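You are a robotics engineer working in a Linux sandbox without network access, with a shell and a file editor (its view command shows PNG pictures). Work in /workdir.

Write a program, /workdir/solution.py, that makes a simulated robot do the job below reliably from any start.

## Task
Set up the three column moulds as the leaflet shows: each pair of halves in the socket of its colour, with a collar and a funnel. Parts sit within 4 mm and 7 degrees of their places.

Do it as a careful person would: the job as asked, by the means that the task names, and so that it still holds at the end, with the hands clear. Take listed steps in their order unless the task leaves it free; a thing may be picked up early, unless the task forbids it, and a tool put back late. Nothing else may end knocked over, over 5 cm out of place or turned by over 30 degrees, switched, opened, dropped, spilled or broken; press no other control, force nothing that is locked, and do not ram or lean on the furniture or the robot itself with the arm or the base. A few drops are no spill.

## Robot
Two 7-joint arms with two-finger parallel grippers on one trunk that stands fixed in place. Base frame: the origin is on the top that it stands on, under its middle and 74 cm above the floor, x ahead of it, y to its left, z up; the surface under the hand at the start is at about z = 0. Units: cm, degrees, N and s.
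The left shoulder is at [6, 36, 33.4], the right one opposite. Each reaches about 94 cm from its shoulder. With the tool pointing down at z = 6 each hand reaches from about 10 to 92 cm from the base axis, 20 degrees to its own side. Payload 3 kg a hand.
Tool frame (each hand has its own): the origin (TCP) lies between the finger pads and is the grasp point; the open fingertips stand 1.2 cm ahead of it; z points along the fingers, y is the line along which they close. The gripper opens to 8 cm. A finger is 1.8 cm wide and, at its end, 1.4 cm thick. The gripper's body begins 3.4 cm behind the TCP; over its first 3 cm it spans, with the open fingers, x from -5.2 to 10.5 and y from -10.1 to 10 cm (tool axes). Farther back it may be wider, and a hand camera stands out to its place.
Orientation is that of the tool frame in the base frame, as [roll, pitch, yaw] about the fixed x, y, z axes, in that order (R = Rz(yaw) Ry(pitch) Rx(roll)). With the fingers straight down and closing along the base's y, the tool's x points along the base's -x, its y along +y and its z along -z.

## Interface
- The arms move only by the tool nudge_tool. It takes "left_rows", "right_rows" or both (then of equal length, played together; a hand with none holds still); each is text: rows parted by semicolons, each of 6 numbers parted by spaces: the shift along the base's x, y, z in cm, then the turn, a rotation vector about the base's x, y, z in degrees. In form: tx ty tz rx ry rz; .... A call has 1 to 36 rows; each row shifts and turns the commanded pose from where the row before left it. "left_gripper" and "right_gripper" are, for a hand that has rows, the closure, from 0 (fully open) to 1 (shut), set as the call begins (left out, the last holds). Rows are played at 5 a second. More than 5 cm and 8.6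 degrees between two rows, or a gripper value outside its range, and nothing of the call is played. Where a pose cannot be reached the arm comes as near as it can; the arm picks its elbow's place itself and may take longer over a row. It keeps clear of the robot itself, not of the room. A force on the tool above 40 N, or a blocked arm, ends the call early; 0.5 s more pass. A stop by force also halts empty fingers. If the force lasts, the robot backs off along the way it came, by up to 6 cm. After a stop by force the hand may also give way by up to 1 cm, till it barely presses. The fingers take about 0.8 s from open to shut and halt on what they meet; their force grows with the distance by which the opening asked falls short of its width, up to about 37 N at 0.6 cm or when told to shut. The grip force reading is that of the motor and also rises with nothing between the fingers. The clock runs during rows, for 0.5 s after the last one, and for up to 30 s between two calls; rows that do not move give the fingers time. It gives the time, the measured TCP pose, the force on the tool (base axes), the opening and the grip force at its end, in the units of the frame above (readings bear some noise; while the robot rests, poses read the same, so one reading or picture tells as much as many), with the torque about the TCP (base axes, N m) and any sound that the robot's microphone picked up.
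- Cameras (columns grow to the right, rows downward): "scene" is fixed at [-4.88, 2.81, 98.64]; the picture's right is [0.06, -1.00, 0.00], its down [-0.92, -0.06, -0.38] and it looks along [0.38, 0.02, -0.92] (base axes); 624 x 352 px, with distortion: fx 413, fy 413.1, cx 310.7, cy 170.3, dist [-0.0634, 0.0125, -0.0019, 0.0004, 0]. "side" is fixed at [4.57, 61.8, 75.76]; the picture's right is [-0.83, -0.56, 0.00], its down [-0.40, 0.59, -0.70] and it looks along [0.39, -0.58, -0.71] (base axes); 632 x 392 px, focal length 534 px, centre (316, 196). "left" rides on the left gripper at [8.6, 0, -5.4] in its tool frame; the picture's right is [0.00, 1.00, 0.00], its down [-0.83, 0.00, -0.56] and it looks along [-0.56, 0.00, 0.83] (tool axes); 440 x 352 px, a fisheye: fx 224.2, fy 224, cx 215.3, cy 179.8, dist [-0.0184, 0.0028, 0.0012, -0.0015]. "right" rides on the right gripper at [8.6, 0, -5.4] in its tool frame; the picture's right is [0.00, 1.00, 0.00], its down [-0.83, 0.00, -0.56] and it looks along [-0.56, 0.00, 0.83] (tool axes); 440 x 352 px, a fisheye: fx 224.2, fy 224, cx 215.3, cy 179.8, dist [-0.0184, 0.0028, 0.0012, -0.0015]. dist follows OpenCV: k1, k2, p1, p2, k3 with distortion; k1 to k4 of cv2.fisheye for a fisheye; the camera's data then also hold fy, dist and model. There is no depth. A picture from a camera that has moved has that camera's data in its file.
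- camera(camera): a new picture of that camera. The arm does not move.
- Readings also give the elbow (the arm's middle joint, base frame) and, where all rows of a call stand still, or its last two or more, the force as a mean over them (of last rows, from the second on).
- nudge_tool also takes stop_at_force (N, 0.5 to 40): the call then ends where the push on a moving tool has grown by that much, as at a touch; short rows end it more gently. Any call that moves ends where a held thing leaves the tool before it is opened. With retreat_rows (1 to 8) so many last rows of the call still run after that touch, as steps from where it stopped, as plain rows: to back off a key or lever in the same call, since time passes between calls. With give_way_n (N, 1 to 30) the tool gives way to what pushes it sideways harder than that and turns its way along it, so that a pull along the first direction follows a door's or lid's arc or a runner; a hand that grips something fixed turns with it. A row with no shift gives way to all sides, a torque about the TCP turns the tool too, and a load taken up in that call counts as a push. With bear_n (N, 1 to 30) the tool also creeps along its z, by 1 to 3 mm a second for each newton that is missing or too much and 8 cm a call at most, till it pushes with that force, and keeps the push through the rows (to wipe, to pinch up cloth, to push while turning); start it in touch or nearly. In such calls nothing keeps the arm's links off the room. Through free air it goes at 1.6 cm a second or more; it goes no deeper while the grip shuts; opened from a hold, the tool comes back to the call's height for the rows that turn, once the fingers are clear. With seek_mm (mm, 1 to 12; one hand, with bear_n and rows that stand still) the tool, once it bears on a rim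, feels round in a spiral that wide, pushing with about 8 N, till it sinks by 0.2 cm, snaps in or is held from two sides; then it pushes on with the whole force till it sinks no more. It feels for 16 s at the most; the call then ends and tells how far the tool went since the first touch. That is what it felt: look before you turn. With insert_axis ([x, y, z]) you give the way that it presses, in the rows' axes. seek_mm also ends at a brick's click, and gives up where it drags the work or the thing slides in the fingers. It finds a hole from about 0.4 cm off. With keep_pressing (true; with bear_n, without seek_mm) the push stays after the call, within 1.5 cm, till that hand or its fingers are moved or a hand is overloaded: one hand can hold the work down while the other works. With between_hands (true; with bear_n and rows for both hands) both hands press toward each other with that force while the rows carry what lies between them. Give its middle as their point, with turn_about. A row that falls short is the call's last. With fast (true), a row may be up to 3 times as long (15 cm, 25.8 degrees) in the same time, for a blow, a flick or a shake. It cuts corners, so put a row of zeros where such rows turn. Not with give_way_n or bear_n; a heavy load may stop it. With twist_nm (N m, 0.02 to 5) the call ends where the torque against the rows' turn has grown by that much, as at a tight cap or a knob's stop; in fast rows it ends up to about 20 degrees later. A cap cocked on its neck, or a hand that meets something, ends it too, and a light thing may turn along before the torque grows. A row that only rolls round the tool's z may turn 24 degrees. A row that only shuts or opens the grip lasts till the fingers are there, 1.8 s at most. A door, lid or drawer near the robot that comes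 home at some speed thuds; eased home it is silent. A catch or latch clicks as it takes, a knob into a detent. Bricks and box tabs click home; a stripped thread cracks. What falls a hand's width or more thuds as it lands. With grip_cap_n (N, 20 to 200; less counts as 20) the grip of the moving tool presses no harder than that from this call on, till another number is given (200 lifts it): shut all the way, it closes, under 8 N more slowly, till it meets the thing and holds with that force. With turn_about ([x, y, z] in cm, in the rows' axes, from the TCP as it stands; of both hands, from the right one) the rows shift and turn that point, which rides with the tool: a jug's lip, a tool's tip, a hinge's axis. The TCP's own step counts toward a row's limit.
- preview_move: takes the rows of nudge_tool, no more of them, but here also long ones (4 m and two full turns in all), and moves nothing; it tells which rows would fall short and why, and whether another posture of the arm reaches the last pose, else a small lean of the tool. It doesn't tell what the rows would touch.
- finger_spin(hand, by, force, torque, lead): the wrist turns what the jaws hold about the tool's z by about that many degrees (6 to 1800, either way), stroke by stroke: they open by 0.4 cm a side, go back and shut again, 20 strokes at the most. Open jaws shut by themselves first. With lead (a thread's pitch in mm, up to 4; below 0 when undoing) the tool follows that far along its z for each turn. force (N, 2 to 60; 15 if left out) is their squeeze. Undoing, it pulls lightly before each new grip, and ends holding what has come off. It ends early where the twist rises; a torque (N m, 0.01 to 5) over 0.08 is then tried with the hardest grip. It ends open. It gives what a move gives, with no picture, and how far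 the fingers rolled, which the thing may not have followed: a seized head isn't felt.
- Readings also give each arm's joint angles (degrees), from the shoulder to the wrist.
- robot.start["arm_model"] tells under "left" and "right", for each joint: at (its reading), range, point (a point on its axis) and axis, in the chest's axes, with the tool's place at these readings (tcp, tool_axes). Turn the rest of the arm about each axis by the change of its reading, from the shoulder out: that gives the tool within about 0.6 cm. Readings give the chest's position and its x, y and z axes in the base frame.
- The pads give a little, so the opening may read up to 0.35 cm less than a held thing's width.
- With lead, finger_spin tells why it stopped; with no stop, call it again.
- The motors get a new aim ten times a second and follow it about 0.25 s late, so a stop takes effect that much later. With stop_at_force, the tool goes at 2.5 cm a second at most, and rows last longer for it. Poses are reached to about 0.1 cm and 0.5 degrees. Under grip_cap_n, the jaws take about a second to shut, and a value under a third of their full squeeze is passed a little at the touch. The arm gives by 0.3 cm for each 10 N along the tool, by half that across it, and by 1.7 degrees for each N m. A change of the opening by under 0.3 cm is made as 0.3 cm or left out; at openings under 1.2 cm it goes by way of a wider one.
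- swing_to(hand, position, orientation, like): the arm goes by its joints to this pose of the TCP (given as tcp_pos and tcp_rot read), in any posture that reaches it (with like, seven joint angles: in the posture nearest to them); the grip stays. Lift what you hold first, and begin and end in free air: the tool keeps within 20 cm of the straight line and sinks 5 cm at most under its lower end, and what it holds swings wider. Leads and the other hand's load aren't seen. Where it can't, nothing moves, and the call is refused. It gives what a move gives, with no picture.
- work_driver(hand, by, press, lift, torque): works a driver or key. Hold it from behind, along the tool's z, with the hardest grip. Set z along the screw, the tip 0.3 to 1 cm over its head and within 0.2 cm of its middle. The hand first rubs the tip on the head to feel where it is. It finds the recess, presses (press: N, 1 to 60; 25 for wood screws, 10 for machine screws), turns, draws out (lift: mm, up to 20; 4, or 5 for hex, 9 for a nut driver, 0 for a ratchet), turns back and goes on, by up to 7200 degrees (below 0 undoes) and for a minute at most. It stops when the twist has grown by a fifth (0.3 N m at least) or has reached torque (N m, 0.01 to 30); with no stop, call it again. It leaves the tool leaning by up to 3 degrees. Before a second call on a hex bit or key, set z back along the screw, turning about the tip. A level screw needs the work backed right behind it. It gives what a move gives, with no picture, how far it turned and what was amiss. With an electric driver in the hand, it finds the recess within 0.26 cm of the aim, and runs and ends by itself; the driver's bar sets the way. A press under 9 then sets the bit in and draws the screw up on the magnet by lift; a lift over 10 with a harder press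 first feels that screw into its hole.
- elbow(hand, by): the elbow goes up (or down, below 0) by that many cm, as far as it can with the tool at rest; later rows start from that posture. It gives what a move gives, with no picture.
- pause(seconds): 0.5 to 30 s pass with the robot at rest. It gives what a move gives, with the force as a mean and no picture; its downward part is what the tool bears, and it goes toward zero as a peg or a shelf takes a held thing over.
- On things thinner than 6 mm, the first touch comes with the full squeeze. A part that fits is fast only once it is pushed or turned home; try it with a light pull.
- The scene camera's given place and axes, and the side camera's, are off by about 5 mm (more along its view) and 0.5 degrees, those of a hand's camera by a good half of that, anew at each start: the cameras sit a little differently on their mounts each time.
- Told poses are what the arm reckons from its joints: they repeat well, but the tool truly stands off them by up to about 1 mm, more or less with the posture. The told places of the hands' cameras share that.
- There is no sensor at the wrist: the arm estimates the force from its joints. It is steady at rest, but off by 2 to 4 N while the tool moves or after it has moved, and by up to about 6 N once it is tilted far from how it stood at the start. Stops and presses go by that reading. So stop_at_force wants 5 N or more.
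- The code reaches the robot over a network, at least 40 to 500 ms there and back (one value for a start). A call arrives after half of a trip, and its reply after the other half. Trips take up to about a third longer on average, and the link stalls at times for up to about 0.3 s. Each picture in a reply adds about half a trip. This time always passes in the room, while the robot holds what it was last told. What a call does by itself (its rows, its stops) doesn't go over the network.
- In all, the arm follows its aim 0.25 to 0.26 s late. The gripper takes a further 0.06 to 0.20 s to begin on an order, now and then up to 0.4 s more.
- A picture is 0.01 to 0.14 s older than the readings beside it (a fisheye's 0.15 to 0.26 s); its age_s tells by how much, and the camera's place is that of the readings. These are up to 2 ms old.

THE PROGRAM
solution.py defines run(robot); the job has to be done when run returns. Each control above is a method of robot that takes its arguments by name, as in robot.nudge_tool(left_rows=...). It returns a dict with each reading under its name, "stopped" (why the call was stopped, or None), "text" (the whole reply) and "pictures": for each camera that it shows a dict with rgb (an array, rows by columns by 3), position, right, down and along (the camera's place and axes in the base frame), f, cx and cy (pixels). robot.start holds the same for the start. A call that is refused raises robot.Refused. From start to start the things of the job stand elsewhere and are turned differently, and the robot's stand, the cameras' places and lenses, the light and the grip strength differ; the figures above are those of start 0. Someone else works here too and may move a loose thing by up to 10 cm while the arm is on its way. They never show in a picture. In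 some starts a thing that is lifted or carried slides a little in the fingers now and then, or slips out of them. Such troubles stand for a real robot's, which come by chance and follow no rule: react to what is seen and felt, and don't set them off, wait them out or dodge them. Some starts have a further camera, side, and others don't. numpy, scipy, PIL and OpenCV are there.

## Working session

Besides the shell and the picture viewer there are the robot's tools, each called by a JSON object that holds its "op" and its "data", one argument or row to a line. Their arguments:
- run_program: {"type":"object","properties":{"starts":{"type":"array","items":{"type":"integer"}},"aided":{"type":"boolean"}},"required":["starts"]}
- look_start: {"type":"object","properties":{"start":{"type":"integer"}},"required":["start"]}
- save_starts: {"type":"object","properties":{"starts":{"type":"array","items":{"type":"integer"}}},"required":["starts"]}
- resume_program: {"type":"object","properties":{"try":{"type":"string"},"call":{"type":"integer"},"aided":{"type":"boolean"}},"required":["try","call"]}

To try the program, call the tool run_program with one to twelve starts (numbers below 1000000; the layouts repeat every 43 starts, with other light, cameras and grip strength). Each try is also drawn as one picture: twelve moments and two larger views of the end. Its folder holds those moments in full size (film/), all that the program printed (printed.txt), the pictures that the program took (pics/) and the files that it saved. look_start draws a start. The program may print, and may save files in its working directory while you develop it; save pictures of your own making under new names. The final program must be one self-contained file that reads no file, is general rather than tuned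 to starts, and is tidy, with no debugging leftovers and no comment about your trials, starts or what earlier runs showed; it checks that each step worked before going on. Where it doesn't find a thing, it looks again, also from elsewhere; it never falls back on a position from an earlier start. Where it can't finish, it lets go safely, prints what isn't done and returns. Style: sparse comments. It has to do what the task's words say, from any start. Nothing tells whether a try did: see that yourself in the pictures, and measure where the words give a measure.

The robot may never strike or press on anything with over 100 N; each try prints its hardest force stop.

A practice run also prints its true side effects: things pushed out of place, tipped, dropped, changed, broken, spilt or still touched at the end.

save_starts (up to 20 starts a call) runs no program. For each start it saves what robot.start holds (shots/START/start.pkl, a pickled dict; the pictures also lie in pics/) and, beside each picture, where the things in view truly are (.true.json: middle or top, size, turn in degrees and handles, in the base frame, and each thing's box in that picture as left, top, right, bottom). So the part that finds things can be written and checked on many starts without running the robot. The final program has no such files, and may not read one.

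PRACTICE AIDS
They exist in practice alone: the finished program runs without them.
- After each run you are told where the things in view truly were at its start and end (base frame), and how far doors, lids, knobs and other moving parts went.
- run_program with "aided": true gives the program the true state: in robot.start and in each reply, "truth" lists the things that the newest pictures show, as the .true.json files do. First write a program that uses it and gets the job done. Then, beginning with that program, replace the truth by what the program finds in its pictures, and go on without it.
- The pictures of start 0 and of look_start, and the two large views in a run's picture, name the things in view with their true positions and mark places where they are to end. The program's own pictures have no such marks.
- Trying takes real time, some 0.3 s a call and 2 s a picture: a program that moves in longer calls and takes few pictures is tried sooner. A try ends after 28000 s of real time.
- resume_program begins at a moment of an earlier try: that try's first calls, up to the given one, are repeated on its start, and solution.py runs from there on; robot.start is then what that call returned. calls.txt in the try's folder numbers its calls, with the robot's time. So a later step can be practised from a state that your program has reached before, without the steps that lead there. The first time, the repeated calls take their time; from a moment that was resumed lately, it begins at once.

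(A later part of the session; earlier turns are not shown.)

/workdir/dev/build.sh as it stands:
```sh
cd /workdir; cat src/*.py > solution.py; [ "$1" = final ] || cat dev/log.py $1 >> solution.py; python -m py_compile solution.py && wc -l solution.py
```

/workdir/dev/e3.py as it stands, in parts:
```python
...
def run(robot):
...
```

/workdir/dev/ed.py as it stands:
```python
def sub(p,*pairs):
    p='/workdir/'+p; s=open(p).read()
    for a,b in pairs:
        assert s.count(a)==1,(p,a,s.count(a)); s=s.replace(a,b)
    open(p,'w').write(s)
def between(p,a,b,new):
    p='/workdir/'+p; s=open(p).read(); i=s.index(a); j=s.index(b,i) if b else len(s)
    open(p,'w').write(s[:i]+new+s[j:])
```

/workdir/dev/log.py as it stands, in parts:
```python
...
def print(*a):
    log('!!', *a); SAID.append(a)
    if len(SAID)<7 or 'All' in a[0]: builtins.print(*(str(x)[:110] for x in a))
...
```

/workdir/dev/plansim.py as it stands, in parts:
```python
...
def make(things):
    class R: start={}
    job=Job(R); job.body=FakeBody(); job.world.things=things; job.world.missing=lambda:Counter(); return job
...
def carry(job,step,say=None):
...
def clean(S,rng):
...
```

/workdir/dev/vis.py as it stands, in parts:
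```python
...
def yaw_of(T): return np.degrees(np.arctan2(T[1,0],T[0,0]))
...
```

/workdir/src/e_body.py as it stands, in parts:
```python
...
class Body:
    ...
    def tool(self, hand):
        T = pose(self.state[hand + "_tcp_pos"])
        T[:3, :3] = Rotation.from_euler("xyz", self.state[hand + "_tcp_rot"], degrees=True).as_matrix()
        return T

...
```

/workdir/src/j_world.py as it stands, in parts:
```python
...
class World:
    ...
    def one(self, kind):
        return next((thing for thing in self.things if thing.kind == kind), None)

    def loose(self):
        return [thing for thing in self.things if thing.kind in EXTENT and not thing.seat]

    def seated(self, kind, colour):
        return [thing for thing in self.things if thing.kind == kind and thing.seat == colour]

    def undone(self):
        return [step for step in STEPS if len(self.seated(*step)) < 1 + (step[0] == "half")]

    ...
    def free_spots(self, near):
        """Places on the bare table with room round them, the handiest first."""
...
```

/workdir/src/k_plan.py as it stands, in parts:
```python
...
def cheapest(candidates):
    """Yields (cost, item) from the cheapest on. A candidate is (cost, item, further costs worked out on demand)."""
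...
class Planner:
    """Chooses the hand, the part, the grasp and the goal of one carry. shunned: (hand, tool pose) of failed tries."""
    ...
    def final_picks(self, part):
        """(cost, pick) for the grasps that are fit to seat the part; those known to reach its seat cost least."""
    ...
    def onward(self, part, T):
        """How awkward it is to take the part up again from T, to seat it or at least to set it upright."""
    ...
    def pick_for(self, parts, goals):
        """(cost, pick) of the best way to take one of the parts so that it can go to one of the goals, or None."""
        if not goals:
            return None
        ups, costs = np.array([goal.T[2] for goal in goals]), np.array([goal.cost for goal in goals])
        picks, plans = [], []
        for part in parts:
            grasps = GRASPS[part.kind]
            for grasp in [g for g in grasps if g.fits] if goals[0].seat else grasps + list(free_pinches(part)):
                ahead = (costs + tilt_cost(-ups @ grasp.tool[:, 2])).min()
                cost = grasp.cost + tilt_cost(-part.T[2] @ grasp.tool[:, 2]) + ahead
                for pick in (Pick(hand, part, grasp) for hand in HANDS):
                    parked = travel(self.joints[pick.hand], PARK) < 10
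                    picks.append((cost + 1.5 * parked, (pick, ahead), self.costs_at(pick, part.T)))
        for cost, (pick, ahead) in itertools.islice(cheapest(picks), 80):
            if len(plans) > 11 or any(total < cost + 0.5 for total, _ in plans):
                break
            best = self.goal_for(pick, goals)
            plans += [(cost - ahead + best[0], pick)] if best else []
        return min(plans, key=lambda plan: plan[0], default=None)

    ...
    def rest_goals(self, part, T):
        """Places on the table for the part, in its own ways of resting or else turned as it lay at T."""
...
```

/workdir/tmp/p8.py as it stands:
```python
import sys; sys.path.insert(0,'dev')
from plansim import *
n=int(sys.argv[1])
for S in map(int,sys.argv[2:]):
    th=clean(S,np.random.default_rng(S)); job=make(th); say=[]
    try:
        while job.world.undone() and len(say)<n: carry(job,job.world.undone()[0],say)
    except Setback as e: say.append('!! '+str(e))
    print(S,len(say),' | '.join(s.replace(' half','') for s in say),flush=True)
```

```bash
cd /workdir && cat > tmp/p10.py <<'E'
import sys; sys.path.insert(0,'dev')
from plansim import *
S=22
th=clean(S,np.random.default_rng(S)); job=make(th); w=job.world; say=[]
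carry(job,w.undone()[0],say); print(say,[np.linalg.solve(w.one('stand').T,t.T)[:3,3] for t in w.seated('half','green')])
pl=Planner(w,job.body,[]); part=[p for p in w.loose() if p.colour=='green'][0]
print(w.free_spots(part.T[:3,3]))
fp=pl.final_picks(part)
for c,p in fp[:26]: print(round(c,1),p.hand,p.grasp.width,p.grasp.tool[:3,3],p.grasp.tool[:3,2],p.grasp.tool[:3,0])
goals=[g for g in pl.rest_goals(part,part.T) if g.T[2,2]>.99 and g.cost<10]
for g in goals[::2]: print(g.T[:3,3],round(yaw_of(g.T)),g.cost,round(pl.onward(part,g.T),1))
E
OMP_NUM_THREADS=1 timeout 300 python tmp/p10.py
```

```text
['l green half w1.6 c11 lean50->green 4s'] [array([-8.5, -0.9,  6.7])]
[array([20.,  2.,  0.]), array([38., 22.,  0.]), array([30.,  0.,  0.]), array([30., 24.,  0.]), array([44., 42.,  0.]), array([38.,  2.,  0.])]
0.0 right 4.0 [0.   0.55 5.34] [-0.    0.5  -0.87] [ 0.   -0.87 -0.5 ]
0.1 right 4.0 [0.   0.55 5.34] [-0.    0.5  -0.87] [-0.    0.87  0.5 ]
0.2 left 4.0 [0.   0.55 5.31] [-0.    0.77 -0.64] [ 0.   -0.64 -0.77]
0.3 left 4.0 [0.   0.55 5.31] [-0.    0.77 -0.64] [-0.    0.64  0.77]
0.5 left 4.0 [0.   0.55 5.35] [-0.    0.64 -0.77] [ 0.   -0.77 -0.64]
0.9 left 4.0 [0.   0.55 5.35] [-0.    0.64 -0.77] [-0.    0.77  0.64]
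1.3 right 4.0 [0.   0.9  5.34] [-0.    0.5  -0.87] [ 0.   -0.87 -0.5 ]
1.4 right 4.0 [0.   0.55 5.35] [-0.    0.64 -0.77] [-0.    0.77  0.64]
1.5 right 4.0 [0.   0.9  5.34] [-0.    0.5  -0.87] [-0.    0.87  0.5 ]
1.6 left 4.0 [0.   0.9  5.31] [-0.    0.77 -0.64] [ 0.   -0.64 -0.77]
1.8 left 4.0 [0.   0.9  5.31] [-0.    0.77 -0.64] [-0.    0.64  0.77]
1.9 left 4.0 [0.   0.9  5.35] [-0.    0.64 -0.77] [ 0.   -0.77 -0.64]
2.4 left 4.0 [0.   0.9  5.35] [-0.    0.64 -0.77] [-0.    0.77  0.64]
2.6 right 4.0 [0.   0.55 5.35] [-0.    0.64 -0.77] [ 0.   -0.77 -0.64]
3.1 right 4.0 [0.   0.9  5.35] [-0.    0.64 -0.77] [-0.    0.77  0.64]
3.8 right 4.0 [0.   0.55 5.31] [-0.    0.77 -0.64] [-0.    0.64  0.77]
3.8 right 4.0 [0.   0.9  5.35] [-0.    0.64 -0.77] [ 0.   -0.77 -0.64]
5.3 right 4.0 [0.   0.55 5.31] [-0.    0.77 -0.64] [ 0.   -0.64 -0.77]
5.6 right 4.0 [0.   0.9  5.31] [-0.    0.77 -0.64] [-0.    0.64  0.77]
7.2 right 4.0 [0.   0.9  5.31] [-0.    0.77 -0.64] [ 0.   -0.64 -0.77]
36.0 left 4.4 [0.  0.2 3.2] [ 0. -0. -1.] [-0.  1. -0.]
36.0 left 4.4 [0.  0.2 3.2] [ 0. -0. -1.] [ 0. -1.  0.]
36.0 left 4.0 [0.   0.2  5.05] [ 0. -0. -1.] [-0.  1. -0.]
36.0 left 4.0 [0.   0.2  5.05] [ 0. -0. -1.] [ 0. -1.  0.]
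36.0 left 4.4 [0.   0.55 3.2 ] [ 0. -0. -1.] [-0.  1. -0.]
36.0 left 4.4 [0.   0.55 3.2 ] [ 0. -0. -1.] [ 0. -1.  0.]
[20.   2.   5.5] 0 0.0 0.0
[20.   2.   5.5] 60 0.0 0.0
[20.   2.   5.5] 120 0.0 0.0
[20.   2.   5.5] 180 0.0 0.0
[20.   2.   5.5] -120 0.0 0.0
[20.   2.   5.5] -60 0.0 0.0
[38.  22.   5.5] 0 0.5 0.0
[38.  22.   5.5] 60 0.5 0.0
[38.  22.   5.5] 120 0.5 0.0
[38.  22.   5.5] 180 0.5 0.0
[38.  22.   5.5] -120 0.5 0.0
[38.  22.   5.5] -60 0.5 0.0
[30.   0.   5.5] 0 1.0 0.0
[30.   0.   5.5] 60 1.0 0.0
[30.   0.   5.5] 120 1.0 0.0
[30.   0.   5.5] 180 1.0 0.0
[30.   0.   5.5] -120 1.0 0.0
[30.   0.   5.5] -60 1.0 0.0
[30.  24.   5.5] 0 1.5 0.0
[30.  24.   5.5] 60 1.5 0.0
[30.  24.   5.5] 120 1.5 0.0
[30.  24.   5.5] 180 1.5 0.0
[30.  24.   5.5] -120 1.5 0.8
[30.  24.   5.5] -60 1.5 0.0
[44.  42.   5.5] 0 2.0 0.0
[44.  42.   5.5] 60 2.0 14.6
[44.  42.   5.5] 120 2.0 0.0
[44.  42.   5.5] 180 2.0 0.0
[44.  42.   5.5] -120 2.0 1.0
[44.  42.   5.5] -60 2.0 0.0
[38.   2.   5.5] 0 2.5 0.0
[38.   2.   5.5] 60 2.5 0.0
[38.   2.   5.5] 120 2.5 0.0
[38.   2.   5.5] 180 2.5 0.0
[38.   2.   5.5] -120 2.5 0.0
[38.   2.   5.5] -60 2.5 0.0
```

```bash
cd /workdir && python - <<'E'
import sys; sys.path.insert(0,'dev')
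from ed import *
sub('src/k_plan.py',("itertools.islice(cheapest(picks), 80)","itertools.islice(cheapest(picks), 400 if goals[0].seat else 80)"))
E
cat > tmp/prof.py <<'E'
import sys; sys.path.insert(0,'dev')
from plansim import *
import cProfile,pstats
S=15
th=clean(S,np.random.default_rng(S)); job=make(th); w=job.world; say=[]
while len(say)<11: carry(job,w.undone()[0],say)
cProfile.run('carry(job,w.undone()[0],say)','tmp/pr.out'); print(say[-3:])
pstats.Stats('tmp/pr.out').sort_stats('cumtime').print_stats(22)
E
(OMP_NUM_THREADS=1 timeout 300 python tmp/p8.py 4 22 > tmp/o1 2>&1 & OMP_NUM_THREADS=1 timeout 400 python tmp/prof.py > tmp/o2 2>&1; wait); cat tmp/o1; cut -c1-130 tmp/o2
```

```text
22 4 l green w1.6 c11 lean50->green 4s | r green w4.0 c2 lean0->[20.  2.  6.] 12s | r green w4.0 c5 lean30->green 12s | r yellow w1.6 c7 lean10->yellow 2s
['l funnel w4.7 c1 lean10->green 2s', 'l funnel w4.7 c0 lean0->yellow 1s', 'l funnel w4.8 c10 lean0->[ 26. -32.   2.] 102s']
Wed Dec 30 10:06:45 2026    tmp/pr.out

         32942409 function calls (32922197 primitive calls) in 101.646 seconds

   Ordered by: cumulative time
   List reduced from 321 to 22 due to restriction <22>

   ncalls  tottime  percall  cumtime  percall filename:lineno(function)
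        1    0.000    0.000  101.647  101.647 {built-in method builtins.exec}
        1    0.000    0.000  101.647  101.647 <string>:1(<module>)
        1    0.002    0.002  101.647  101.647 /workdir/dev/plansim.py:27(carry)
   550/42    0.085    0.000   99.506    2.369 <string>:1337(cheapest)
16346/1309    0.013    0.000   99.492    0.076 {built-in method builtins.next}
    17701    0.032    0.000   98.619    0.006 <string>:1372(costs_at)
11938/7490    0.082    0.000   97.003    0.013 <string>:1358(remembered)
    62/14    0.004    0.000   89.858    6.418 <string>:1403(goal_for)
9485/9317    0.015    0.000   89.727    0.010 <string>:1377(costs_to)
        1    0.001    0.001   85.047   85.047 <string>:1731(choose_pick)
        2    0.013    0.007   84.191   42.096 <string>:1411(pick_for)
     3919    0.309    0.000   82.123    0.021 <string>:281(entry)
     3917    0.023    0.000   82.074    0.021 <string>:1368(reach)
    16655    0.690    0.000   57.992    0.003 <string>:273(strain)
    16671    0.835    0.000   43.383    0.003 <string>:265(robot_gap)
      191    0.184    0.001   34.860    0.183 <string>:1394(onward)
    33342   30.538    0.001   32.610    0.001 <string>:205(ball_gaps)
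    13829    1.605    0.000   18.733    0.001 <string>:240(follow)
    42146    8.959    0.000   18.414    0.000 <string>:121(point_gap)
        1    0.001    0.001   16.343   16.343 <string>:1749(choose_goal)
  1680647   15.132    0.000   15.132    0.000 {method 'reduce' of 'numpy.ufunc' objects}
     5032    0.049    0.000   12.869    0.003 <string>:1365(room)
```

```bash
cd /workdir && tail -22 runs/014_start32/log.txt | cut -c1-200; grep -c UPDATE runs/014_start32/log.txt; grep UPDATE runs/014_start32/log.txt | cut -c1-60 | head -30; cat src/g_view.py src/h_fit.py
```

```text
    ~~~~~~~~~~~~~~~~~^^^^^^^
  File "solution.py", line 1779, in g
    t=time.time(); r = f(self, *a, **k); after(self, r, time.time()-t, *a); return r
                       ~^^^^^^^^^^^^^^^
  File "solution.py", line 1225, in update
    for part in find_parts(kind, colour, count, found[material], views, self.things)[:count]:
                ~~~~~~~~~~^^^^^^^^^^^^^^^^^^^^^^^^^^^^^^^^^^^^^^^^^^^^^^^^^^^^^^^^^^
  File "solution.py", line 1071, in find_parts
    polish(part, near, others + parts)
    ~~~~~~^^^^^^^^^^^^^^^^^^^^^^^^^^^^
  File "solution.py", line 1032, in polish
    best_fit(part, part.T @ PROBES[part.kind].twins, views, others)
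    ~~~~~~~~^^^^^^^^^^^^^^^^^^^^^^^^^^^^^^^^^^^^^^^^^^^^^^^^^^^^^^^
  File "solution.py", line 1024, in best_fit
    fit(part, views, others, spread, radii, axes)
    ~~~^^^^^^^^^^^^^^^^^^^^^^^^^^^^^^^^^^^^^^^^^^
  File "solution.py", line 826, in fit
    J, miss, weight = map(np.concatenate, (rows, misses, weights))
    ^^^^^^^^^^^^^^^
ValueError: need at least one array to concatenate

END real 3603
65
UPDATE 16 views 96s missing {('collar', None): 3} hints [arr
UPDATE 19 views 18s missing {} hints [] 
UPDATE 3 views 6s missing {('half', 'purple'): 1} hints [arr
UPDATE 6 views 34s missing {('half', 'green'): 2, ('half', '
UPDATE 9 views 23s missing {('half', 'green'): 2, ('half', '
UPDATE 12 views 29s missing {('half', 'green'): 2, ('half', 
UPDATE 15 views 30s missing {('half', 'green'): 2, ('half', 
UPDATE 18 views 35s missing {('half', 'green'): 2, ('half', 
UPDATE 21 views 28s missing {('half', 'green'): 2, ('half', 
UPDATE 24 views 27s missing {('half', 'green'): 2, ('half', 
UPDATE 27 views 28s missing {('half', 'green'): 2, ('half', 
UPDATE 30 views 31s missing {('half', 'green'): 2, ('half', 
UPDATE 33 views 31s missing {('half', 'green'): 2, ('half', 
UPDATE 3 views 16s missing {('half', 'green'): 1, ('half', '
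UPDATE 6 views 24s missing {('half', 'green'): 2, ('half', '
UPDATE 9 views 23s missing {('half', 'green'): 2, ('half', '
UPDATE 12 views 18s missing {('half', 'green'): 2, ('half', 
UPDATE 15 views 15s missing {('half', 'green'): 2, ('half', 
UPDATE 18 views 13s missing {('half', 'green'): 1, ('half', 
UPDATE 21 views 12s missing {('half', 'yellow'): 2} hints [a
UPDATE 24 views 10s missing {('half', 'yellow'): 2} hints [a
UPDATE 27 views 11s missing {('half', 'yellow'): 2} hints [a
UPDATE 30 views 11s missing {('half', 'yellow'): 2} hints [a
UPDATE 3 views 5s missing {('half', 'yellow'): 1} hints [arr
UPDATE 6 views 15s missing {('half', 'yellow'): 2, ('collar'
UPDATE 9 views 23s missing {('half', 'green'): 2, ('half', '
UPDATE 12 views 21s missing {('half', 'green'): 2, ('half', 
UPDATE 15 views 26s missing {('half', 'green'): 2, ('half', 
UPDATE 18 views 28s missing {('half', 'green'): 2, ('half', 
UPDATE 21 views 27s missing {('half', 'green'): 2, ('half', 

# ---------------------------------------------------------------- pictures

def sample(image, pixels):
    """The image at these places, interpolated."""
    flat = pixels.reshape(-1, 2).astype(np.float32)
    padded = np.resize(flat, (len(flat) // 1000 + 1, 1000, 2)) if len(flat) else np.zeros((1, 1, 2), np.float32)
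    values = cv2.remap(image, padded, None, cv2.INTER_LINEAR)
    return values.reshape((-1,) + image.shape[2:])[:len(flat)].reshape(pixels.shape[:-1] + image.shape[2:])


def ramp(value, low, high):
    return np.clip((value - low) / (high - low), 0, 1)


def colour_classes(rgb, table_pixels):
    """How much each pixel looks like each material, from 0 to 1."""
    rgb = cv2.GaussianBlur(rgb, (0, 0), 0.6)
    some = rgb[::4, ::4].reshape(-1, 3)
    grey = np.median(some[(some.min(1) > 0.72 * some.max(1)) & (some.min(1) > 0.15)], 0)
    R, G, B = np.moveaxis(rgb * (grey.mean() / grey), 2, 0)
    a, b = (R - G) / (R + G + B + 0.05), (R / 2 + G / 2 - B) / (R + G + B + 0.05)
    value = np.max([R, G, B], 0)
    plain = sample(np.dstack([value, np.hypot(a, b)]), table_pixels)
    plain = plain[plain[:, 1] < 0.05, 0]
    value = value / (np.median(plain) if len(plain) > 30 else grey.mean())
    classes = {
        "green": ramp(-a, 0.03, 0.08) * ramp(b, 0, 0.04),
        "yellow": ramp(b - 1.85 * a, 0.027, 0.06) * ramp(a, 0, 0.03) * ramp(b, 0.09, 0.13),
        "purple": ramp(a - 0.6 * b, 0.025, 0.06) * ramp(b, 0.06, 0.02) * ramp(a, 0, 0.015),
        "funnel": ramp(a - 0.6 * b, 0.05, 0.1) * ramp(a, 0.11, 0.18)}
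    uncoloured = 1 - np.max(list(classes.values()), 0)
    greyish = np.maximum(uncoloured, ramp(value, 0.4, 0.3) * 0.7)
    classes["dark"] = ramp(value, 0.9, 0.5) * greyish
    classes["collar"] = ramp(value, 1.05, 0.75) * greyish
    classes["wood"] = ramp(b, 0.06, 0.1) * ramp(a, 0.015, 0.035) * ramp(value, 0.5, 0.7) * uncoloured
    classes["white"] = ramp(value, 1.12, 1.3) * ramp(np.hypot(a, b), 0.08, 0.05)
    classes["table"] = ramp(np.hypot(a, b), 0.08, 0.055) * ramp(value, 0.45, 0.6) * ramp(value, 1.45, 1.3)
    return {name: image.astype(np.float32) for name, image in classes.items()}


class Eye:
    """Where a hand's camera sits in the tool frame."""

    def __init__(self, picture, tool):
        told = pose(picture["position"])
        told[:3, :3] = Rotation.from_matrix(np.array([picture[a] for a in ("right", "down", "along")]).T).as_matrix()
        self.T = np.linalg.solve(tool, told)


class View:
    def __init__(self, picture, eye, tool, opening):
        self.eye, self.tool = eye, tool
        self.focal, self.centre = np.array([picture["f"], picture["fy"]]), np.array([picture["cx"], picture["cy"]])
        self.distortion = np.r_[picture["dist"][::-1], 1]
        self.rgb = picture["rgb"].astype(np.float32) / 255
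        self.size = np.array(self.rgb.shape[1::-1])
        gripper = placed(tool, finger_boxes(opening) + [box(3.2, 10.2, (-13, -3.4))])
        self.gripper = np.concatenate([apply(frame, CUBE.quads * (half + 0.03)) for frame, half in gripper])
        table = self.project(np.mgrid[12:42:2, -44:45:2, 0:1].reshape(3, -1).T)
        self.likeness = colour_classes(self.rgb, table[self.shows(table)])

    @property
    def camera(self):
        return self.tool @ self.eye.T

    def cover(self, part):
        """Counts a held part as a piece of the gripper."""
        self.gripper = np.concatenate([self.gripper, apply(part.T, MESHES[part.kind, part.colour].quads)])

    def project(self, points):
        camera = self.camera
        local = (points - camera[:3, 3]) @ camera[:3, :3]
        r = np.hypot(local[..., 0], local[..., 1]) + 1e-9
        angle = np.arctan2(r, local[..., 2]).clip(0, 1.3)
        return local[..., :2] * (angle * np.polyval(self.distortion, angle ** 2) / r)[..., None] * self.focal + self.centre

    def shows(self, pixels, border=4):
        inside = ((pixels > border) & (pixels < self.size - 1 - border)).all(-1)
        return inside & (np.linalg.norm(pixels - self.centre, axis=-1) < self.focal[0] - border)

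    def hidden(self, points, things):
        """Which of the points lie behind the gripper or behind a face of the things."""
        origin = self.camera[:3, 3]
        rays = points - origin
        lengths = np.linalg.norm(rays, axis=1)
        rays = rays / lengths[:, None]
        groups = [self.gripper]
        for thing in things:
            shape, to = MESHES[thing.kind, thing.colour], thing.T[:3, 3] - origin
            if (np.linalg.norm(np.cross(rays, to), axis=1) < shape.radius).any():
                groups.append(apply(thing.T, shape.quads))
        Q = np.concatenate(groups) - origin
        N = np.cross(Q[:, 2] - Q[:, 0], Q[:, 3] - Q[:, 1])
        offset = (N * Q[:, 0]).sum(1)
        Q, N, offset = (a[offset < -1e-6] for a in (Q, N, offset))
        sides = np.cross(np.roll(Q, -1, 1), Q)
        i, j = np.nonzero((rays @ sides[:, 0].T >= -1e-9) & (rays @ sides[:, 2].T >= -1e-9))
        hit = (np.einsum("nk,nsk->ns", rays[i], sides[j][:, 1::2]) >= -1e-9).all(1)
        i, j = i[hit], j[hit]
        depth = offset[j] / np.minimum((rays[i] * N[j]).sum(1), -1e-12)
        return np.bincount(i, depth < lengths[i] - 0.12, len(points)) > 0


def facing(edges, origins):
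    """For cameras at origins (thing's axes): which edge points are on the outline, and which on a crease."""
    first, second = (origins @ N.T - (edges.points * N).sum(1) for N in (edges.first, edges.second))
    flat = ~edges.first.any(1)
    outline = ((first > 0) != (second > 0)) & ~flat
    crease = ((first > 0) | flat) & (second > 0) & ((edges.first * edges.second).sum(1) < 0.88)
    return outline, crease


Trace = namedtuple("Trace", "points pixels normals outline weight")


def trace(view, thing, things):
    """The edge points of the thing that the view shows, with their normals in the picture, pointing outward."""
    edges = MESHES[thing.kind, thing.colour].edges
    outline, crease = facing(edges, np.linalg.solve(thing.T, view.camera[:, 3])[:3])
    points = apply(thing.T, edges.points)
    pixels = view.project(points)
    keep = np.flatnonzero((outline | crease) & view.shows(pixels))
    keep = keep[~view.hidden(points[keep], [thing] + [t for t in things if t is not thing])]
    along, out = (view.project(points[keep] + 0.01 * v[keep] @ thing.T[:3, :3].T) - pixels[keep]
                  for v in (edges.tangents, edges.first + edges.second))
    normals = unit(along)[:, ::-1] * (1, -1)
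    normals *= np.where((normals * out).sum(1) < 0, -1, 1)[:, None]
    weight = np.minimum(np.linalg.norm(along, axis=1) * 20, 1)
    return Trace(edges.points[keep], pixels[keep], normals, outline[keep], weight)

# ---------------------------------------------------------------- fitting shapes to pictures

FREE, RESTING, UPRIGHT = (1, 1, 1, 15, 15, 15), (1, 1, 0.02, 0.15, 0.15, 4), (1, 1, 0.01, 0.01, 0.01, 4)


def find_edges(view, thing, seen, radius):
    """How far along each normal the picture's edge lies, and how much to trust it."""
    steps = np.arange(-radius - 2.5, radius + 2.6, 0.5)
    across = seen.pixels[:, None] + steps[:, None] * seen.normals[:, None]
    beside = (seen.normals[:, ::-1] * (1, -1))[:, None]
    profile = sample(view.rgb, np.stack([across - beside, across, across + beside])).mean(0)
    slope = np.linalg.norm(profile[:, 5:-1] - profile[:, 1:-5] + profile[:, 4:-2] - profile[:, 2:-4], axis=2)
    before, peak, after = slope[:, :-2], slope[:, 1:-1], slope[:, 2:]
    trust = np.clip((peak - 0.035) / 0.1, 0, 1) * (peak >= before) * (peak > after)
    if thing.kind in EXTENT:
        likeness = sample(view.likeness[thing.colour or thing.kind], across)
        trust *= np.maximum(likeness[:, :-8], likeness[:, 2:-6]).clip(0.7 * bool(thing.seat))
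    best = (trust * peak ** 0.5 * np.exp(-(steps[4:-4] / (radius + 0.5)) ** 2)).argmax(1)
    before, peak, after, trust = (a[np.arange(len(best)), best] for a in (before, peak, after, trust))
    return steps[4:-4][best] + 0.25 * np.clip((before - after) / np.minimum(before - 2 * peak + after, -1e-9), -1, 1), trust


def fit(thing, views, others, spread, radii=(4, 2.5, 1.5, 1.5), axes=np.eye(3), eye=None):
    """Moves the thing, and the eye if one is given, so that its edges lie on those in the views.

    spread: how far off its pose may be, as three shifts and three turns along the axes.
    """
    start, eye_start = thing.T, eye.T if eye else None
    basis = np.kron(np.eye(2), axes)
    prior = np.zeros((12, 12))
    prior[:6, :6] = basis @ np.diag(np.power(spread, -2.0)) @ basis.T
    prior[6:, 6:] = np.eye(6) * (4 if eye else 1e9)
    for radius in radii:
        rows, misses, weights = [], [], []
        for view in views:
            seen = trace(view, thing, others)
            miss, trust = find_edges(view, thing, seen, radius)
            points = apply(thing.T, seen.points)
            pull = ((view.project(points[:, None] + 0.01 * np.eye(3)) - seen.pixels[:, None]) @ seen.normals[..., None])[..., 0] * 100
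            turn = [np.radians(np.cross(points - T[:3, 3], pull)) for T in (thing.T, view.camera)]
            rows.append(np.c_[pull, turn[0], -pull @ view.tool[:3, :3], -turn[1] @ view.tool[:3, :3]])
            misses.append(miss)
            weights.append(trust * seen.weight * np.where(seen.outline | (thing.kind == "stand"), 1, 0.5))
        J, miss, weight = map(np.concatenate, (rows, misses, weights))
        drift = np.concatenate([*difference(start, thing.T), *(difference(eye_start, eye.T) if eye else [np.zeros(6)])])
        step = np.zeros(12)
        for scale in radius * np.array([1, 0.6, 0.4, 0.3]):
            w = weight / (1 + ((miss - J @ step) / scale) ** 2) ** 2 / max(radius / 2, 1) ** 2
            step = np.linalg.solve(J.T @ (J * w[:, None]) + prior, J.T @ (w * miss) - prior @ drift)
        thing.T = displaced(thing.T, step[:3], step[3:6])
        if eye:
            eye.T = displaced(eye.T, step[6:9], step[9:])


def agreement(thing, views, others):
    """The share of the thing's edges that the views bear out, and how many edge points that rests on."""
    hits, total = 0, 1e-6
    for view in views:
        seen = trace(view, thing, others)
        miss, trust = find_edges(view, thing, seen, 1.5)
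        weight = seen.weight * np.where(seen.outline | (thing.kind == "stand"), 1, 0.4)
        hits, total = hits + weight @ (trust * np.exp(-(miss / 1.1) ** 2)), total + weight.sum()
    return hits / (total + 5), total


def presence(part, views, others):
    """The share of the part's skin that shows in its colour; a half where the views show none of it."""
    shape, hits, total = MESHES[part.kind, part.colour], 2, 4
    points, normals = apply(part.T, shape.skin), shape.skin_normals @ part.T[:3, :3].T
    for view in views:
        shown = points[((unit(view.camera[:3, 3] - points) * normals).sum(1) > 0.25) & view.shows(view.project(points))]
        shown = shown[~view.hidden(shown, [part] + [t for t in others if t is not part])]
        hits, total = hits + sample(view.likeness[part.colour or part.kind], view.project(shown)).sum(), total + len(shown)
    return hits / total


def calibrate(eye, stand, views, others, rng):
    """Finds how a camera really sits, from its views of the stand from far and near; gives their agreement."""
    told, seen, results = eye.T, stand.T, []
    for attempt in range(80):
        doubt = min(attempt, 1)
        eye.T = displaced(told, rng.normal(0, 0.4 * doubt, 3))
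        stand.T = displaced(seen, rng.normal(0, 0.5 * doubt, 3) * (1, 1, 0))
        for radii in ((10, 8, 6, 4), (4, 3, 2, 1.5, 1.5)):
            fit(stand, views, others, UPRIGHT, radii, eye=eye)
        results.append((agreement(stand, views, others)[0], eye.T, stand.T))
        if results[-1][0] > 0.82:
            break
    score, eye.T, stand.T = max(results, key=lambda result: result[0])
    return score
```

```bash
cd /workdir && python - <<'E'
import sys; sys.path.insert(0,'dev')
from ed import *
sub('src/h_fit.py',("    for radius in radii:\n        rows, misses","    for radius in radii if views else ():\n        rows, misses"))
E
sh dev/build.sh
```

```text
1905 solution.py
```

{"op": "run_program", "data": {
  "starts": [12,19,32,15,22,41,6,35],
  "aided": true
}}

```text
start 12: the program ran to its end; ended at 1215 s after 663 calls; force stops 0; side effects: none; picture: runs/018_start12/film.png
truly, at the start (base frame, cm): column stand middle [27.9, -1.8, 1.7], turned -5.0 degrees; green column half middle [21.9, 31.1, 6.3], turned -90.0 degrees; green column half middle [27.5, 23.9, 6.3], turned -90.0 degrees; column collar middle [21.6, -20.2, 2.4], turned -98.0 degrees; pouring funnel middle [18.8, -35.0, 1.8], turned -179.0 degrees; yellow column half middle [21.9, 23.9, 6.3], turned 90.0 degrees; yellow column half middle [21.9, 18.9, 5.5], turned 5.0 degrees; column collar middle [28.2, -21.0, 2.4], turned -98.0 degrees; pouring funnel middle [27.2, -28.4, 2.6], turned 82.0 degrees; purple column half middle [27.5, 31.1, 6.3], turned 90.0 degrees; purple column half middle [33.1, 23.9, 6.3], turned 90.0 degrees; column collar middle [38.8, -19.7, 1.8], turned -79.0 degrees; pouring funnel middle [33.7, -29.3, 2.6], turned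 82.0 degrees; masking tape middle [61.5, -44.0, 1.3], turned 90.0 degrees; column mould leaflet middle [53.7, 3.3, 13.3], turned -89.0 degrees; ball of twine middle [63.0, 49.0, 3.5], turned 120.0 degrees
truly, at the end (base frame, cm): column stand middle [27.9, -1.8, 1.7], turned -5.0 degrees; green column half middle [19.3, -2.0, 6.7], turned 175.0 degrees; green column half middle [19.5, -0.2, 6.7], turned -5.0 degrees; column collar middle [19.5, -1.2, 11.2], turned 175.0 degrees; pouring funnel middle [36.5, -2.5, 13.2], turned -45.0 degrees; yellow column half middle [27.9, -0.9, 6.7], turned -5.0 degrees; yellow column half middle [27.8, -2.7, 6.7], turned 175.0 degrees; column collar middle [27.8, -1.8, 11.2], turned -5.0 degrees; pouring funnel middle [27.9, -1.9, 13.2], turned 97.0 degrees; purple column half middle [36.5, -1.6, 6.7], turned -5.0 degrees; purple column half middle [36.3, -3.4, 6.7], turned 175.0 degrees; column collar middle [36.4, -2.5, 11.2], turned 175.0 degrees; pouring funnel middle [19.4, -1.2, 13.2], turned 75.0 degrees
Setback: the left hand did not get there: it fell short
Setback: the left hand did not get there: it fell short
Setback: the left hand did not get there: it fell short
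Setback: the left hand did not get there: it fell short
Setback: the left hand did not get there: it fell short
Setback: the left hand did not get there: it fell short
All three moulds are set up.

start 19: the program ran to its end; ended at 945 s after 630 calls; force stops 0; side effects: none; picture: runs/018_start19/film.png
truly, at the start (base frame, cm): column stand middle [25.6, -1.2, 1.7], turned -29.0 degrees; green column half middle [21.9, 31.1, 6.3], turned -90.0 degrees; green column half middle [27.5, 23.9, 6.3], turned -90.0 degrees; column collar middle [21.9, -19.9, 2.4], turned -90.0 degrees; pouring funnel middle [22.1, -34.0, 1.7], turned -177.0 degrees; yellow column half middle [37.2, 26.3, 5.5], turned 86.0 degrees; yellow column half middle [33.1, 31.1, 6.3], turned -90.0 degrees; column collar middle [28.5, -19.9, 2.4], turned -90.0 degrees; pouring funnel middle [28.5, -27.3, 2.6], turned 90.0 degrees; purple column half middle [27.5, 31.1, 6.3], turned 90.0 degrees; purple column half middle [33.1, 23.9, 6.3], turned 90.0 degrees; column collar middle [35.1, -19.9, 2.4], turned -90.0 degrees; pouring funnel middle [35.1, -27.3, 2.6], turned 90.0 degrees; column mould leaflet middle [53.3, 2.9, 13.3], turned -89.0 degrees; funnel holder middle [28.5, -23.5, 0.8], turned -90.0 degrees; ball of twine middle [63.0, 49.0, 3.5], turned 120.0 degrees
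truly, at the end (base frame, cm): column stand middle [25.6, -1.2, 1.7], turned -29.0 degrees; green column half middle [18.6, 3.7, 6.7], turned -29.0 degrees; green column half middle [17.8, 2.1, 6.7], turned 151.0 degrees; column collar middle [25.6, -1.2, 11.2], turned -29.0 degrees; pouring funnel middle [33.1, -5.2, 13.2], turned -25.0 degrees; yellow column half middle [25.1, -2.0, 6.7], turned 151.0 degrees; yellow column half middle [26.0, -0.4, 6.7], turned -29.0 degrees; column collar middle [33.1, -5.3, 11.2], turned -28.0 degrees; pouring funnel middle [25.5, -1.3, 13.2], turned 92.0 degrees; purple column half middle [33.5, -4.5, 6.7], turned -29.0 degrees; purple column half middle [32.6, -6.1, 6.7], turned 151.0 degrees; column collar middle [18.2, 2.9, 11.2], turned -28.0 degrees; pouring funnel middle [18.2, 2.8, 13.2], turned 82.0 degrees
Setback: the green half is not where it was
Setback: the right hand did not get there: stopped in row 5 (right hand): the held thing left the tool; the co
Setback: the right hand did not get there: stopped in row 5 (right hand): the held thing left the tool; the co
Setback: the right hand did not get there: stopped in row 5 (right hand): the held thing left the tool; the co
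All three moulds are set up.

start 32: the program ran to its end; ended at 900 s after 551 calls; force stops 0; side effects: none; picture: runs/018_start32/film.png
truly, at the start (base frame, cm): column stand middle [21.7, -0.9, 1.7], turned -3.0 degrees; green column half middle [21.9, 36.1, 6.3], turned -90.0 degrees; green column half middle [27.5, 28.9, 6.3], turned -90.0 degrees; column collar middle [21.9, -14.9, 2.4], turned -90.0 degrees; pouring funnel middle [19.3, -29.9, 1.8], turned 160.0 degrees; yellow column half middle [21.9, 28.9, 6.3], turned 90.0 degrees; yellow column half middle [33.1, 36.1, 6.3], turned -90.0 degrees; column collar middle [28.5, -14.9, 2.4], turned -90.0 degrees; pouring funnel middle [28.5, -22.3, 2.6], turned 90.0 degrees; purple column half middle [27.5, 36.1, 6.3], turned 90.0 degrees; purple column half middle [33.1, 28.9, 6.3], turned 90.0 degrees; column collar middle [35.1, -14.9, 2.4], turned -90.0 degrees; pouring funnel middle [35.1, -22.3, 2.6], turned 90.0 degrees; column mould leaflet middle [53.1, 1.1, 13.3], turned -89.0 degrees; funnel holder middle [28.5, -18.5, 0.8], turned -90.0 degrees; ball of twine middle [63.0, 54.0, 3.5], turned 120.0 degrees
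truly, at the end (base frame, cm): column stand middle [21.7, -0.9, 1.7], turned -3.0 degrees; green column half middle [13.2, 0.5, 6.7], turned -4.0 degrees; green column half middle [13.1, -1.3, 6.7], turned 176.0 degrees; column collar middle [21.7, -0.9, 11.2], turned -3.0 degrees; pouring funnel middle [30.1, -1.3, 13.2], turned -38.0 degrees; yellow column half middle [21.7, 0.0, 6.7], turned -3.0 degrees; yellow column half middle [21.6, -1.8, 6.7], turned 177.0 degrees; column collar middle [30.2, -1.4, 11.2], turned -3.0 degrees; pouring funnel middle [13.2, -0.5, 13.2], turned 96.0 degrees; purple column half middle [30.2, -0.5, 6.7], turned -3.0 degrees; purple column half middle [30.1, -2.3, 6.7], turned 177.0 degrees; column collar middle [13.2, -0.4, 11.2], turned -4.0 degrees; pouring funnel middle [21.7, -1.0, 13.2], turned 87.0 degrees; pink face cloth middle [31.0, 59.4, 1.8], its own corners [[28.5, 61.0, 0.3], [18.4, 58.6, 0.5], [22.4, 56.9, 2.3], [38.0, 51.6, 0.3]], 36% lying open
Setback: the funnel did not stay where it was put
All three moulds are set up.

start 15: the program ran to its end; ended at 1478 s after 740 calls; force stops 0; side effects: none; picture: runs/018_start15/film.png
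truly, at the start (base frame, cm): column stand middle [29.2, 11.9, 1.7], turned -70.0 degrees; green column half middle [21.9, 41.1, 6.3], turned -90.0 degrees; green column half middle [27.5, 33.9, 6.3], turned -90.0 degrees; column collar middle [17.5, -11.8, 1.9], turned -90.0 degrees; pouring funnel middle [20.8, -25.1, 1.8], turned -31.0 degrees; yellow column half middle [21.9, 33.9, 6.3], turned 90.0 degrees; yellow column half middle [33.1, 41.1, 6.3], turned -90.0 degrees; column collar middle [28.5, -9.9, 2.4], turned -90.0 degrees; pouring funnel middle [28.5, -17.3, 2.6], turned 90.0 degrees; purple column half middle [27.5, 41.1, 6.3], turned 90.0 degrees; purple column half middle [33.1, 33.9, 6.3], turned 90.0 degrees; column collar middle [34.8, -8.2, 2.4], turned 94.0 degrees; pouring funnel middle [35.1, -17.3, 2.6], turned 90.0 degrees; column mould leaflet middle [53.5, 6.3, 13.3], turned -85.0 degrees; ball of twine middle [63.0, 59.0, 3.5], turned 120.0 degrees; shell holder middle [27.5, 37.5, 1.4], turned -90.0 degrees
truly, at the end (base frame, cm): column stand middle [29.2, 11.9, 1.7], turned -70.0 degrees; green column half middle [25.5, 19.6, 6.7], turned 110.0 degrees; green column half middle [27.2, 20.2, 6.7], turned -70.0 degrees; column collar middle [32.1, 4.0, 11.2], turned -70.0 degrees; pouring funnel middle [32.2, 4.0, 13.2], turned 68.0 degrees; yellow column half middle [28.4, 11.6, 6.7], turned 110.0 degrees; yellow column half middle [30.1, 12.2, 6.7], turned -70.0 degrees; column collar middle [29.3, 11.9, 11.2], turned -70.0 degrees; pouring funnel middle [29.4, 11.9, 13.2], turned 83.0 degrees; purple column half middle [31.2, 3.6, 6.7], turned 110.0 degrees; purple column half middle [32.9, 4.3, 6.7], turned -70.0 degrees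; column collar middle [26.4, 19.9, 11.2], turned 109.0 degrees; pouring funnel middle [26.3, 19.9, 13.2], turned 85.0 degrees; pink face cloth middle [31.0, 64.4, 1.8], its own corners [[28.5, 66.0, 0.3], [18.4, 63.6, 0.5], [22.4, 61.9, 2.3], [38.0, 56.6, 0.3]], 36% lying open
Setback: the left hand did not get there: it fell short
Setback: the left hand did not get there: it fell short
Setback: the fingers did not get round the funnel
Setback: the fingers did not get round the funnel
Setback: the funnel cannot be made out in the fingers
Setback: the funnel cannot be made out in the fingers
All three moulds are set up.

start 22: the program ran to its end; ended at 866 s after 566 calls; force stops 0; side effects: none; picture: runs/018_start22/film.png
truly, at the start (base frame, cm): column stand middle [24.3, 14.9, 1.7], turned -24.0 degrees; green column half middle [21.9, 41.1, 6.3], turned -90.0 degrees; green column half middle [27.5, 33.9, 6.3], turned -90.0 degrees; column collar middle [22.2, -10.4, 2.4], turned -85.0 degrees; pouring funnel middle [22.9, -17.8, 2.6], turned 95.0 degrees; yellow column half middle [21.9, 33.9, 6.3], turned 90.0 degrees; yellow column half middle [33.1, 41.1, 6.3], turned -90.0 degrees; column collar middle [28.8, -9.9, 2.4], turned -85.0 degrees; pouring funnel middle [29.4, -17.2, 2.6], turned 95.0 degrees; purple column half middle [27.5, 41.1, 6.3], turned 90.0 degrees; purple column half middle [33.1, 33.9, 6.3], turned 90.0 degrees; column collar middle [35.9, -8.2, 2.4], turned -56.0 degrees; pouring funnel middle [36.0, -16.7, 2.6], turned 95.0 degrees; column mould leaflet middle [53.4, 11.3, 13.3], turned -95.0 degrees; ball of twine middle [63.0, 59.0, 3.5], turned 120.0 degrees; pink face cloth middle [31.0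, 64.4, 1.8], its own corners [[28.5, 66.0, 0.3], [18.4, 63.6, 0.5], [22.4, 61.9, 2.3], [38.0, 56.6, 0.3]], 36% lying open
truly, at the end (base frame, cm): column stand middle [24.3, 14.9, 1.7], turned -24.0 degrees; green column half middle [16.2, 17.5, 6.7], turned 156.0 degrees; green column half middle [16.9, 19.1, 6.7], turned -24.0 degrees; column collar middle [32.0, 11.4, 11.2], turned -24.0 degrees; pouring funnel middle [32.0, 11.3, 13.2], turned 98.0 degrees; yellow column half middle [23.9, 14.1, 6.7], turned 155.0 degrees; yellow column half middle [24.6, 15.8, 6.7], turned -24.0 degrees; column collar middle [16.5, 18.3, 11.2], turned -24.0 degrees; pouring funnel middle [24.3, 15.0, 13.2], turned -143.0 degrees; purple column half middle [31.6, 10.6, 6.7], turned 156.0 degrees; purple column half middle [32.4, 12.3, 6.7], turned -24.0 degrees; column collar middle [24.3, 14.9, 11.2], turned -24.0 degrees; pouring funnel middle [16.5, 18.4, 13.2], turned 87.0 degrees; pink face cloth middle [31.0, 64.4, 1.8], its own corners [[28.5, 66.0, 0.3], [18.4, 63.6, 0.5], [22.4, 61.9, 2.3], [38.0, 56.6, 0.3]], 36% lying open
All three moulds are set up.

start 41: the program ran to its end; ended at 1025 s after 593 calls; force stops 0; side effects: none; picture: runs/018_start41/film.png
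truly, at the start (base frame, cm): column stand middle [26.4, 15.8, 1.7], turned -20.0 degrees; green column half middle [26.9, 41.1, 6.3], turned -90.0 degrees; green column half middle [32.5, 33.9, 6.3], turned -90.0 degrees; column collar middle [26.8, -7.9, 2.4], turned -90.0 degrees; pouring funnel middle [26.8, -15.3, 2.6], turned 90.0 degrees; yellow column half middle [26.9, 33.9, 6.3], turned 90.0 degrees; yellow column half middle [38.1, 41.1, 6.3], turned -90.0 degrees; column collar middle [33.4, -8.0, 2.4], turned -90.0 degrees; pouring funnel middle [33.4, -15.4, 2.6], turned 90.0 degrees; purple column half middle [32.5, 41.1, 6.3], turned 90.0 degrees; purple column half middle [38.1, 33.9, 6.3], turned 90.0 degrees; column collar middle [40.0, -8.0, 2.4], turned -90.0 degrees; pouring funnel middle [40.0, -15.4, 2.6], turned 90.0 degrees; column mould leaflet middle [56.6, 6.9, 13.3], turned -88.0 degrees; pink face cloth middle [36.0, 64.4, 1.8], its own corners [[33.5, 66.0, 0.3], [23.4, 63.6, 0.5], [27.4, 61.9, 2.3], [43.0, 56.6, 0.3]], 36% lying open; shell holder middle [32.5, 37.5, 1.4], turned -90.0 degrees
truly, at the end (base frame, cm): column stand middle [26.4, 15.9, 1.7], turned -20.0 degrees; green column half middle [18.8, 19.7, 6.7], turned -20.0 degrees; green column half middle [18.1, 18.0, 6.7], turned 160.0 degrees; column collar middle [26.5, 15.9, 11.2], turned -20.0 degrees; pouring funnel middle [34.3, 12.9, 13.2], turned 84.0 degrees; yellow column half middle [26.7, 16.7, 6.7], turned -21.0 degrees; yellow column half middle [26.1, 15.0, 6.7], turned 160.0 degrees; column collar middle [18.5, 18.8, 11.2], turned -20.0 degrees; pouring funnel middle [26.5, 15.9, 13.2], turned 100.0 degrees; purple column half middle [34.1,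 12.1, 6.7], turned 160.0 degrees; purple column half middle [34.7, 13.8, 6.7], turned -20.0 degrees; column collar middle [34.4, 12.9, 11.2], turned -20.0 degrees; pouring funnel middle [18.5, 18.8, 13.2], turned 126.0 degrees; pink face cloth middle [36.0, 64.4, 1.8], its own corners [[33.5, 66.0, 0.3], [23.4, 63.6, 0.5], [27.4, 61.9, 2.3], [43.0, 56.6, 0.3]], 36% lying open
Setback: the right hand did not get there: stopped in row 5 (right hand): the held thing left the tool; the co
All three moulds are set up.

start 6: the program did not end by itself; ended at 117 s after 71 calls; force stops 0; side effects: none; picture: runs/018_start6/film.png
truly, at the start (base frame, cm): column stand middle [20.6, 6.0, 1.7], turned 3.0 degrees; green column half middle [21.9, 36.1, 6.3], turned -90.0 degrees; green column half middle [27.5, 28.9, 6.3], turned -90.0 degrees; column collar middle [22.3, -13.2, 2.4], turned -88.0 degrees; pouring funnel middle [22.6, -20.6, 2.6], turned 92.0 degrees; yellow column half middle [21.9, 28.9, 6.3], turned 90.0 degrees; yellow column half middle [33.1, 36.1, 6.3], turned -90.0 degrees; column collar middle [28.9, -13.0, 2.4], turned -88.0 degrees; pouring funnel middle [29.2, -20.4, 2.6], turned 92.0 degrees; purple column half middle [27.5, 36.1, 6.3], turned 90.0 degrees; purple column half middle [33.1, 28.9, 6.3], turned 90.0 degrees; column collar middle [35.5, -12.8, 2.4], turned -88.0 degrees; pouring funnel middle [35.8, -20.2, 2.6], turned 92.0 degrees; column mould leaflet middle [51.8, -0.6, 13.3], turned -93.0 degrees; ball of twine middle [63.0, 54.0, 3.5], turned 120.0 degrees; shell holder middle [27.5, 32.5, 1.4], turned -90.0 degrees
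truly, at the end (base frame, cm): column stand middle [20.6, 6.0, 1.7], turned 3.0 degrees; green column half middle [21.9, 36.1, 6.3], turned -90.0 degrees; green column half middle [27.5, 28.9, 6.3], turned -90.0 degrees; column collar middle [22.3, -13.2, 2.4], turned -88.0 degrees; pouring funnel middle [22.6, -20.6, 2.6], turned 92.0 degrees; yellow column half middle [21.9, 28.9, 6.3], turned 90.0 degrees; yellow column half middle [33.1, 36.1, 6.3], turned -90.0 degrees; column collar middle [28.9, -13.0, 2.4], turned -88.0 degrees; pouring funnel middle [29.2, -20.4, 2.6], turned 92.0 degrees; purple column half middle [27.5, 36.1, 6.3], turned 90.0 degrees; purple column half middle [33.1, 28.9, 6.3], turned 90.0 degrees; column collar middle [35.5, -12.8, 2.4], turned -88.0 degrees; pouring funnel middle [35.8, -20.2, 2.6], turned 92.0 degrees; funnel holder middle [29.0, -16.6, 0.8], turned -88.0 degrees; column mould leaflet middle [51.8, -0.6, 13.3], turned -93.0 degrees; shell holder middle [27.5, 32.5, 1.4], turned -90.0 degrees

start 35: the program ran to its end; ended at 910 s after 618 calls; force stops 0; side effects: none; picture: runs/018_start35/film.png
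truly, at the start (base frame, cm): column stand middle [25.6, 1.9, 1.7], turned 112.0 degrees; green column half middle [16.9, 31.1, 6.3], turned -90.0 degrees; green column half middle [22.5, 23.9, 6.3], turned -90.0 degrees; column collar middle [16.9, -19.9, 2.4], turned -90.0 degrees; pouring funnel middle [16.9, -27.3, 2.6], turned 90.0 degrees; yellow column half middle [16.9, 23.9, 6.3], turned 90.0 degrees; yellow column half middle [28.1, 31.1, 6.3], turned -90.0 degrees; column collar middle [23.5, -19.9, 2.4], turned -90.0 degrees; pouring funnel middle [23.5, -27.3, 2.6], turned 90.0 degrees; purple column half middle [22.5, 31.1, 6.3], turned 90.0 degrees; purple column half middle [28.1, 23.9, 6.3], turned 90.0 degrees; column collar middle [33.6, -16.8, 1.9], turned -162.0 degrees; pouring funnel middle [30.1, -27.3, 2.6], turned 90.0 degrees; masking tape middle [56.5, -44.0, 1.3], turned 90.0 degrees; column mould leaflet middle [47.5, 2.0, 13.3], turned -90.0 degrees; ball of twine middle [58.0, 49.0, 3.5], turned 120.0 degrees
truly, at the end (base frame, cm): column stand middle [25.6, 1.9, 1.7], turned 112.0 degrees; green column half middle [29.6, -5.7, 6.7], turned -68.0 degrees; green column half middle [27.9, -6.4, 6.7], turned 112.0 degrees; column collar middle [25.6, 1.8, 11.2], turned -68.0 degrees; pouring funnel middle [22.3, 9.8, 13.2], turned 57.0 degrees; yellow column half middle [24.7, 1.5, 6.7], turned 112.0 degrees; yellow column half middle [26.4, 2.2, 6.7], turned -68.0 degrees; column collar middle [28.8, -6.1, 11.2], turned -68.0 degrees; pouring funnel middle [25.5, 1.8, 13.2], turned 85.0 degrees; purple column half middle [21.6, 9.4, 6.7], turned 112.0 degrees; purple column half middle [23.2, 10.1, 6.7], turned -68.0 degrees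; column collar middle [22.4, 9.8, 11.2], turned 112.0 degrees; pouring funnel middle [28.8, -6.1, 13.2], turned 86.0 degrees
Setback: the right hand did not get there: stopped in row 3 (right hand): the held thing left the tool; the co
Setback: the right hand did not get there: stopped in row 3 (right hand): the held thing left the tool; the co
Setback: the left hand did not get there: it fell short
Setback: the left hand did not get there: it fell short
Setback: the left hand did not get there: it fell short
All three moulds are set up.
```

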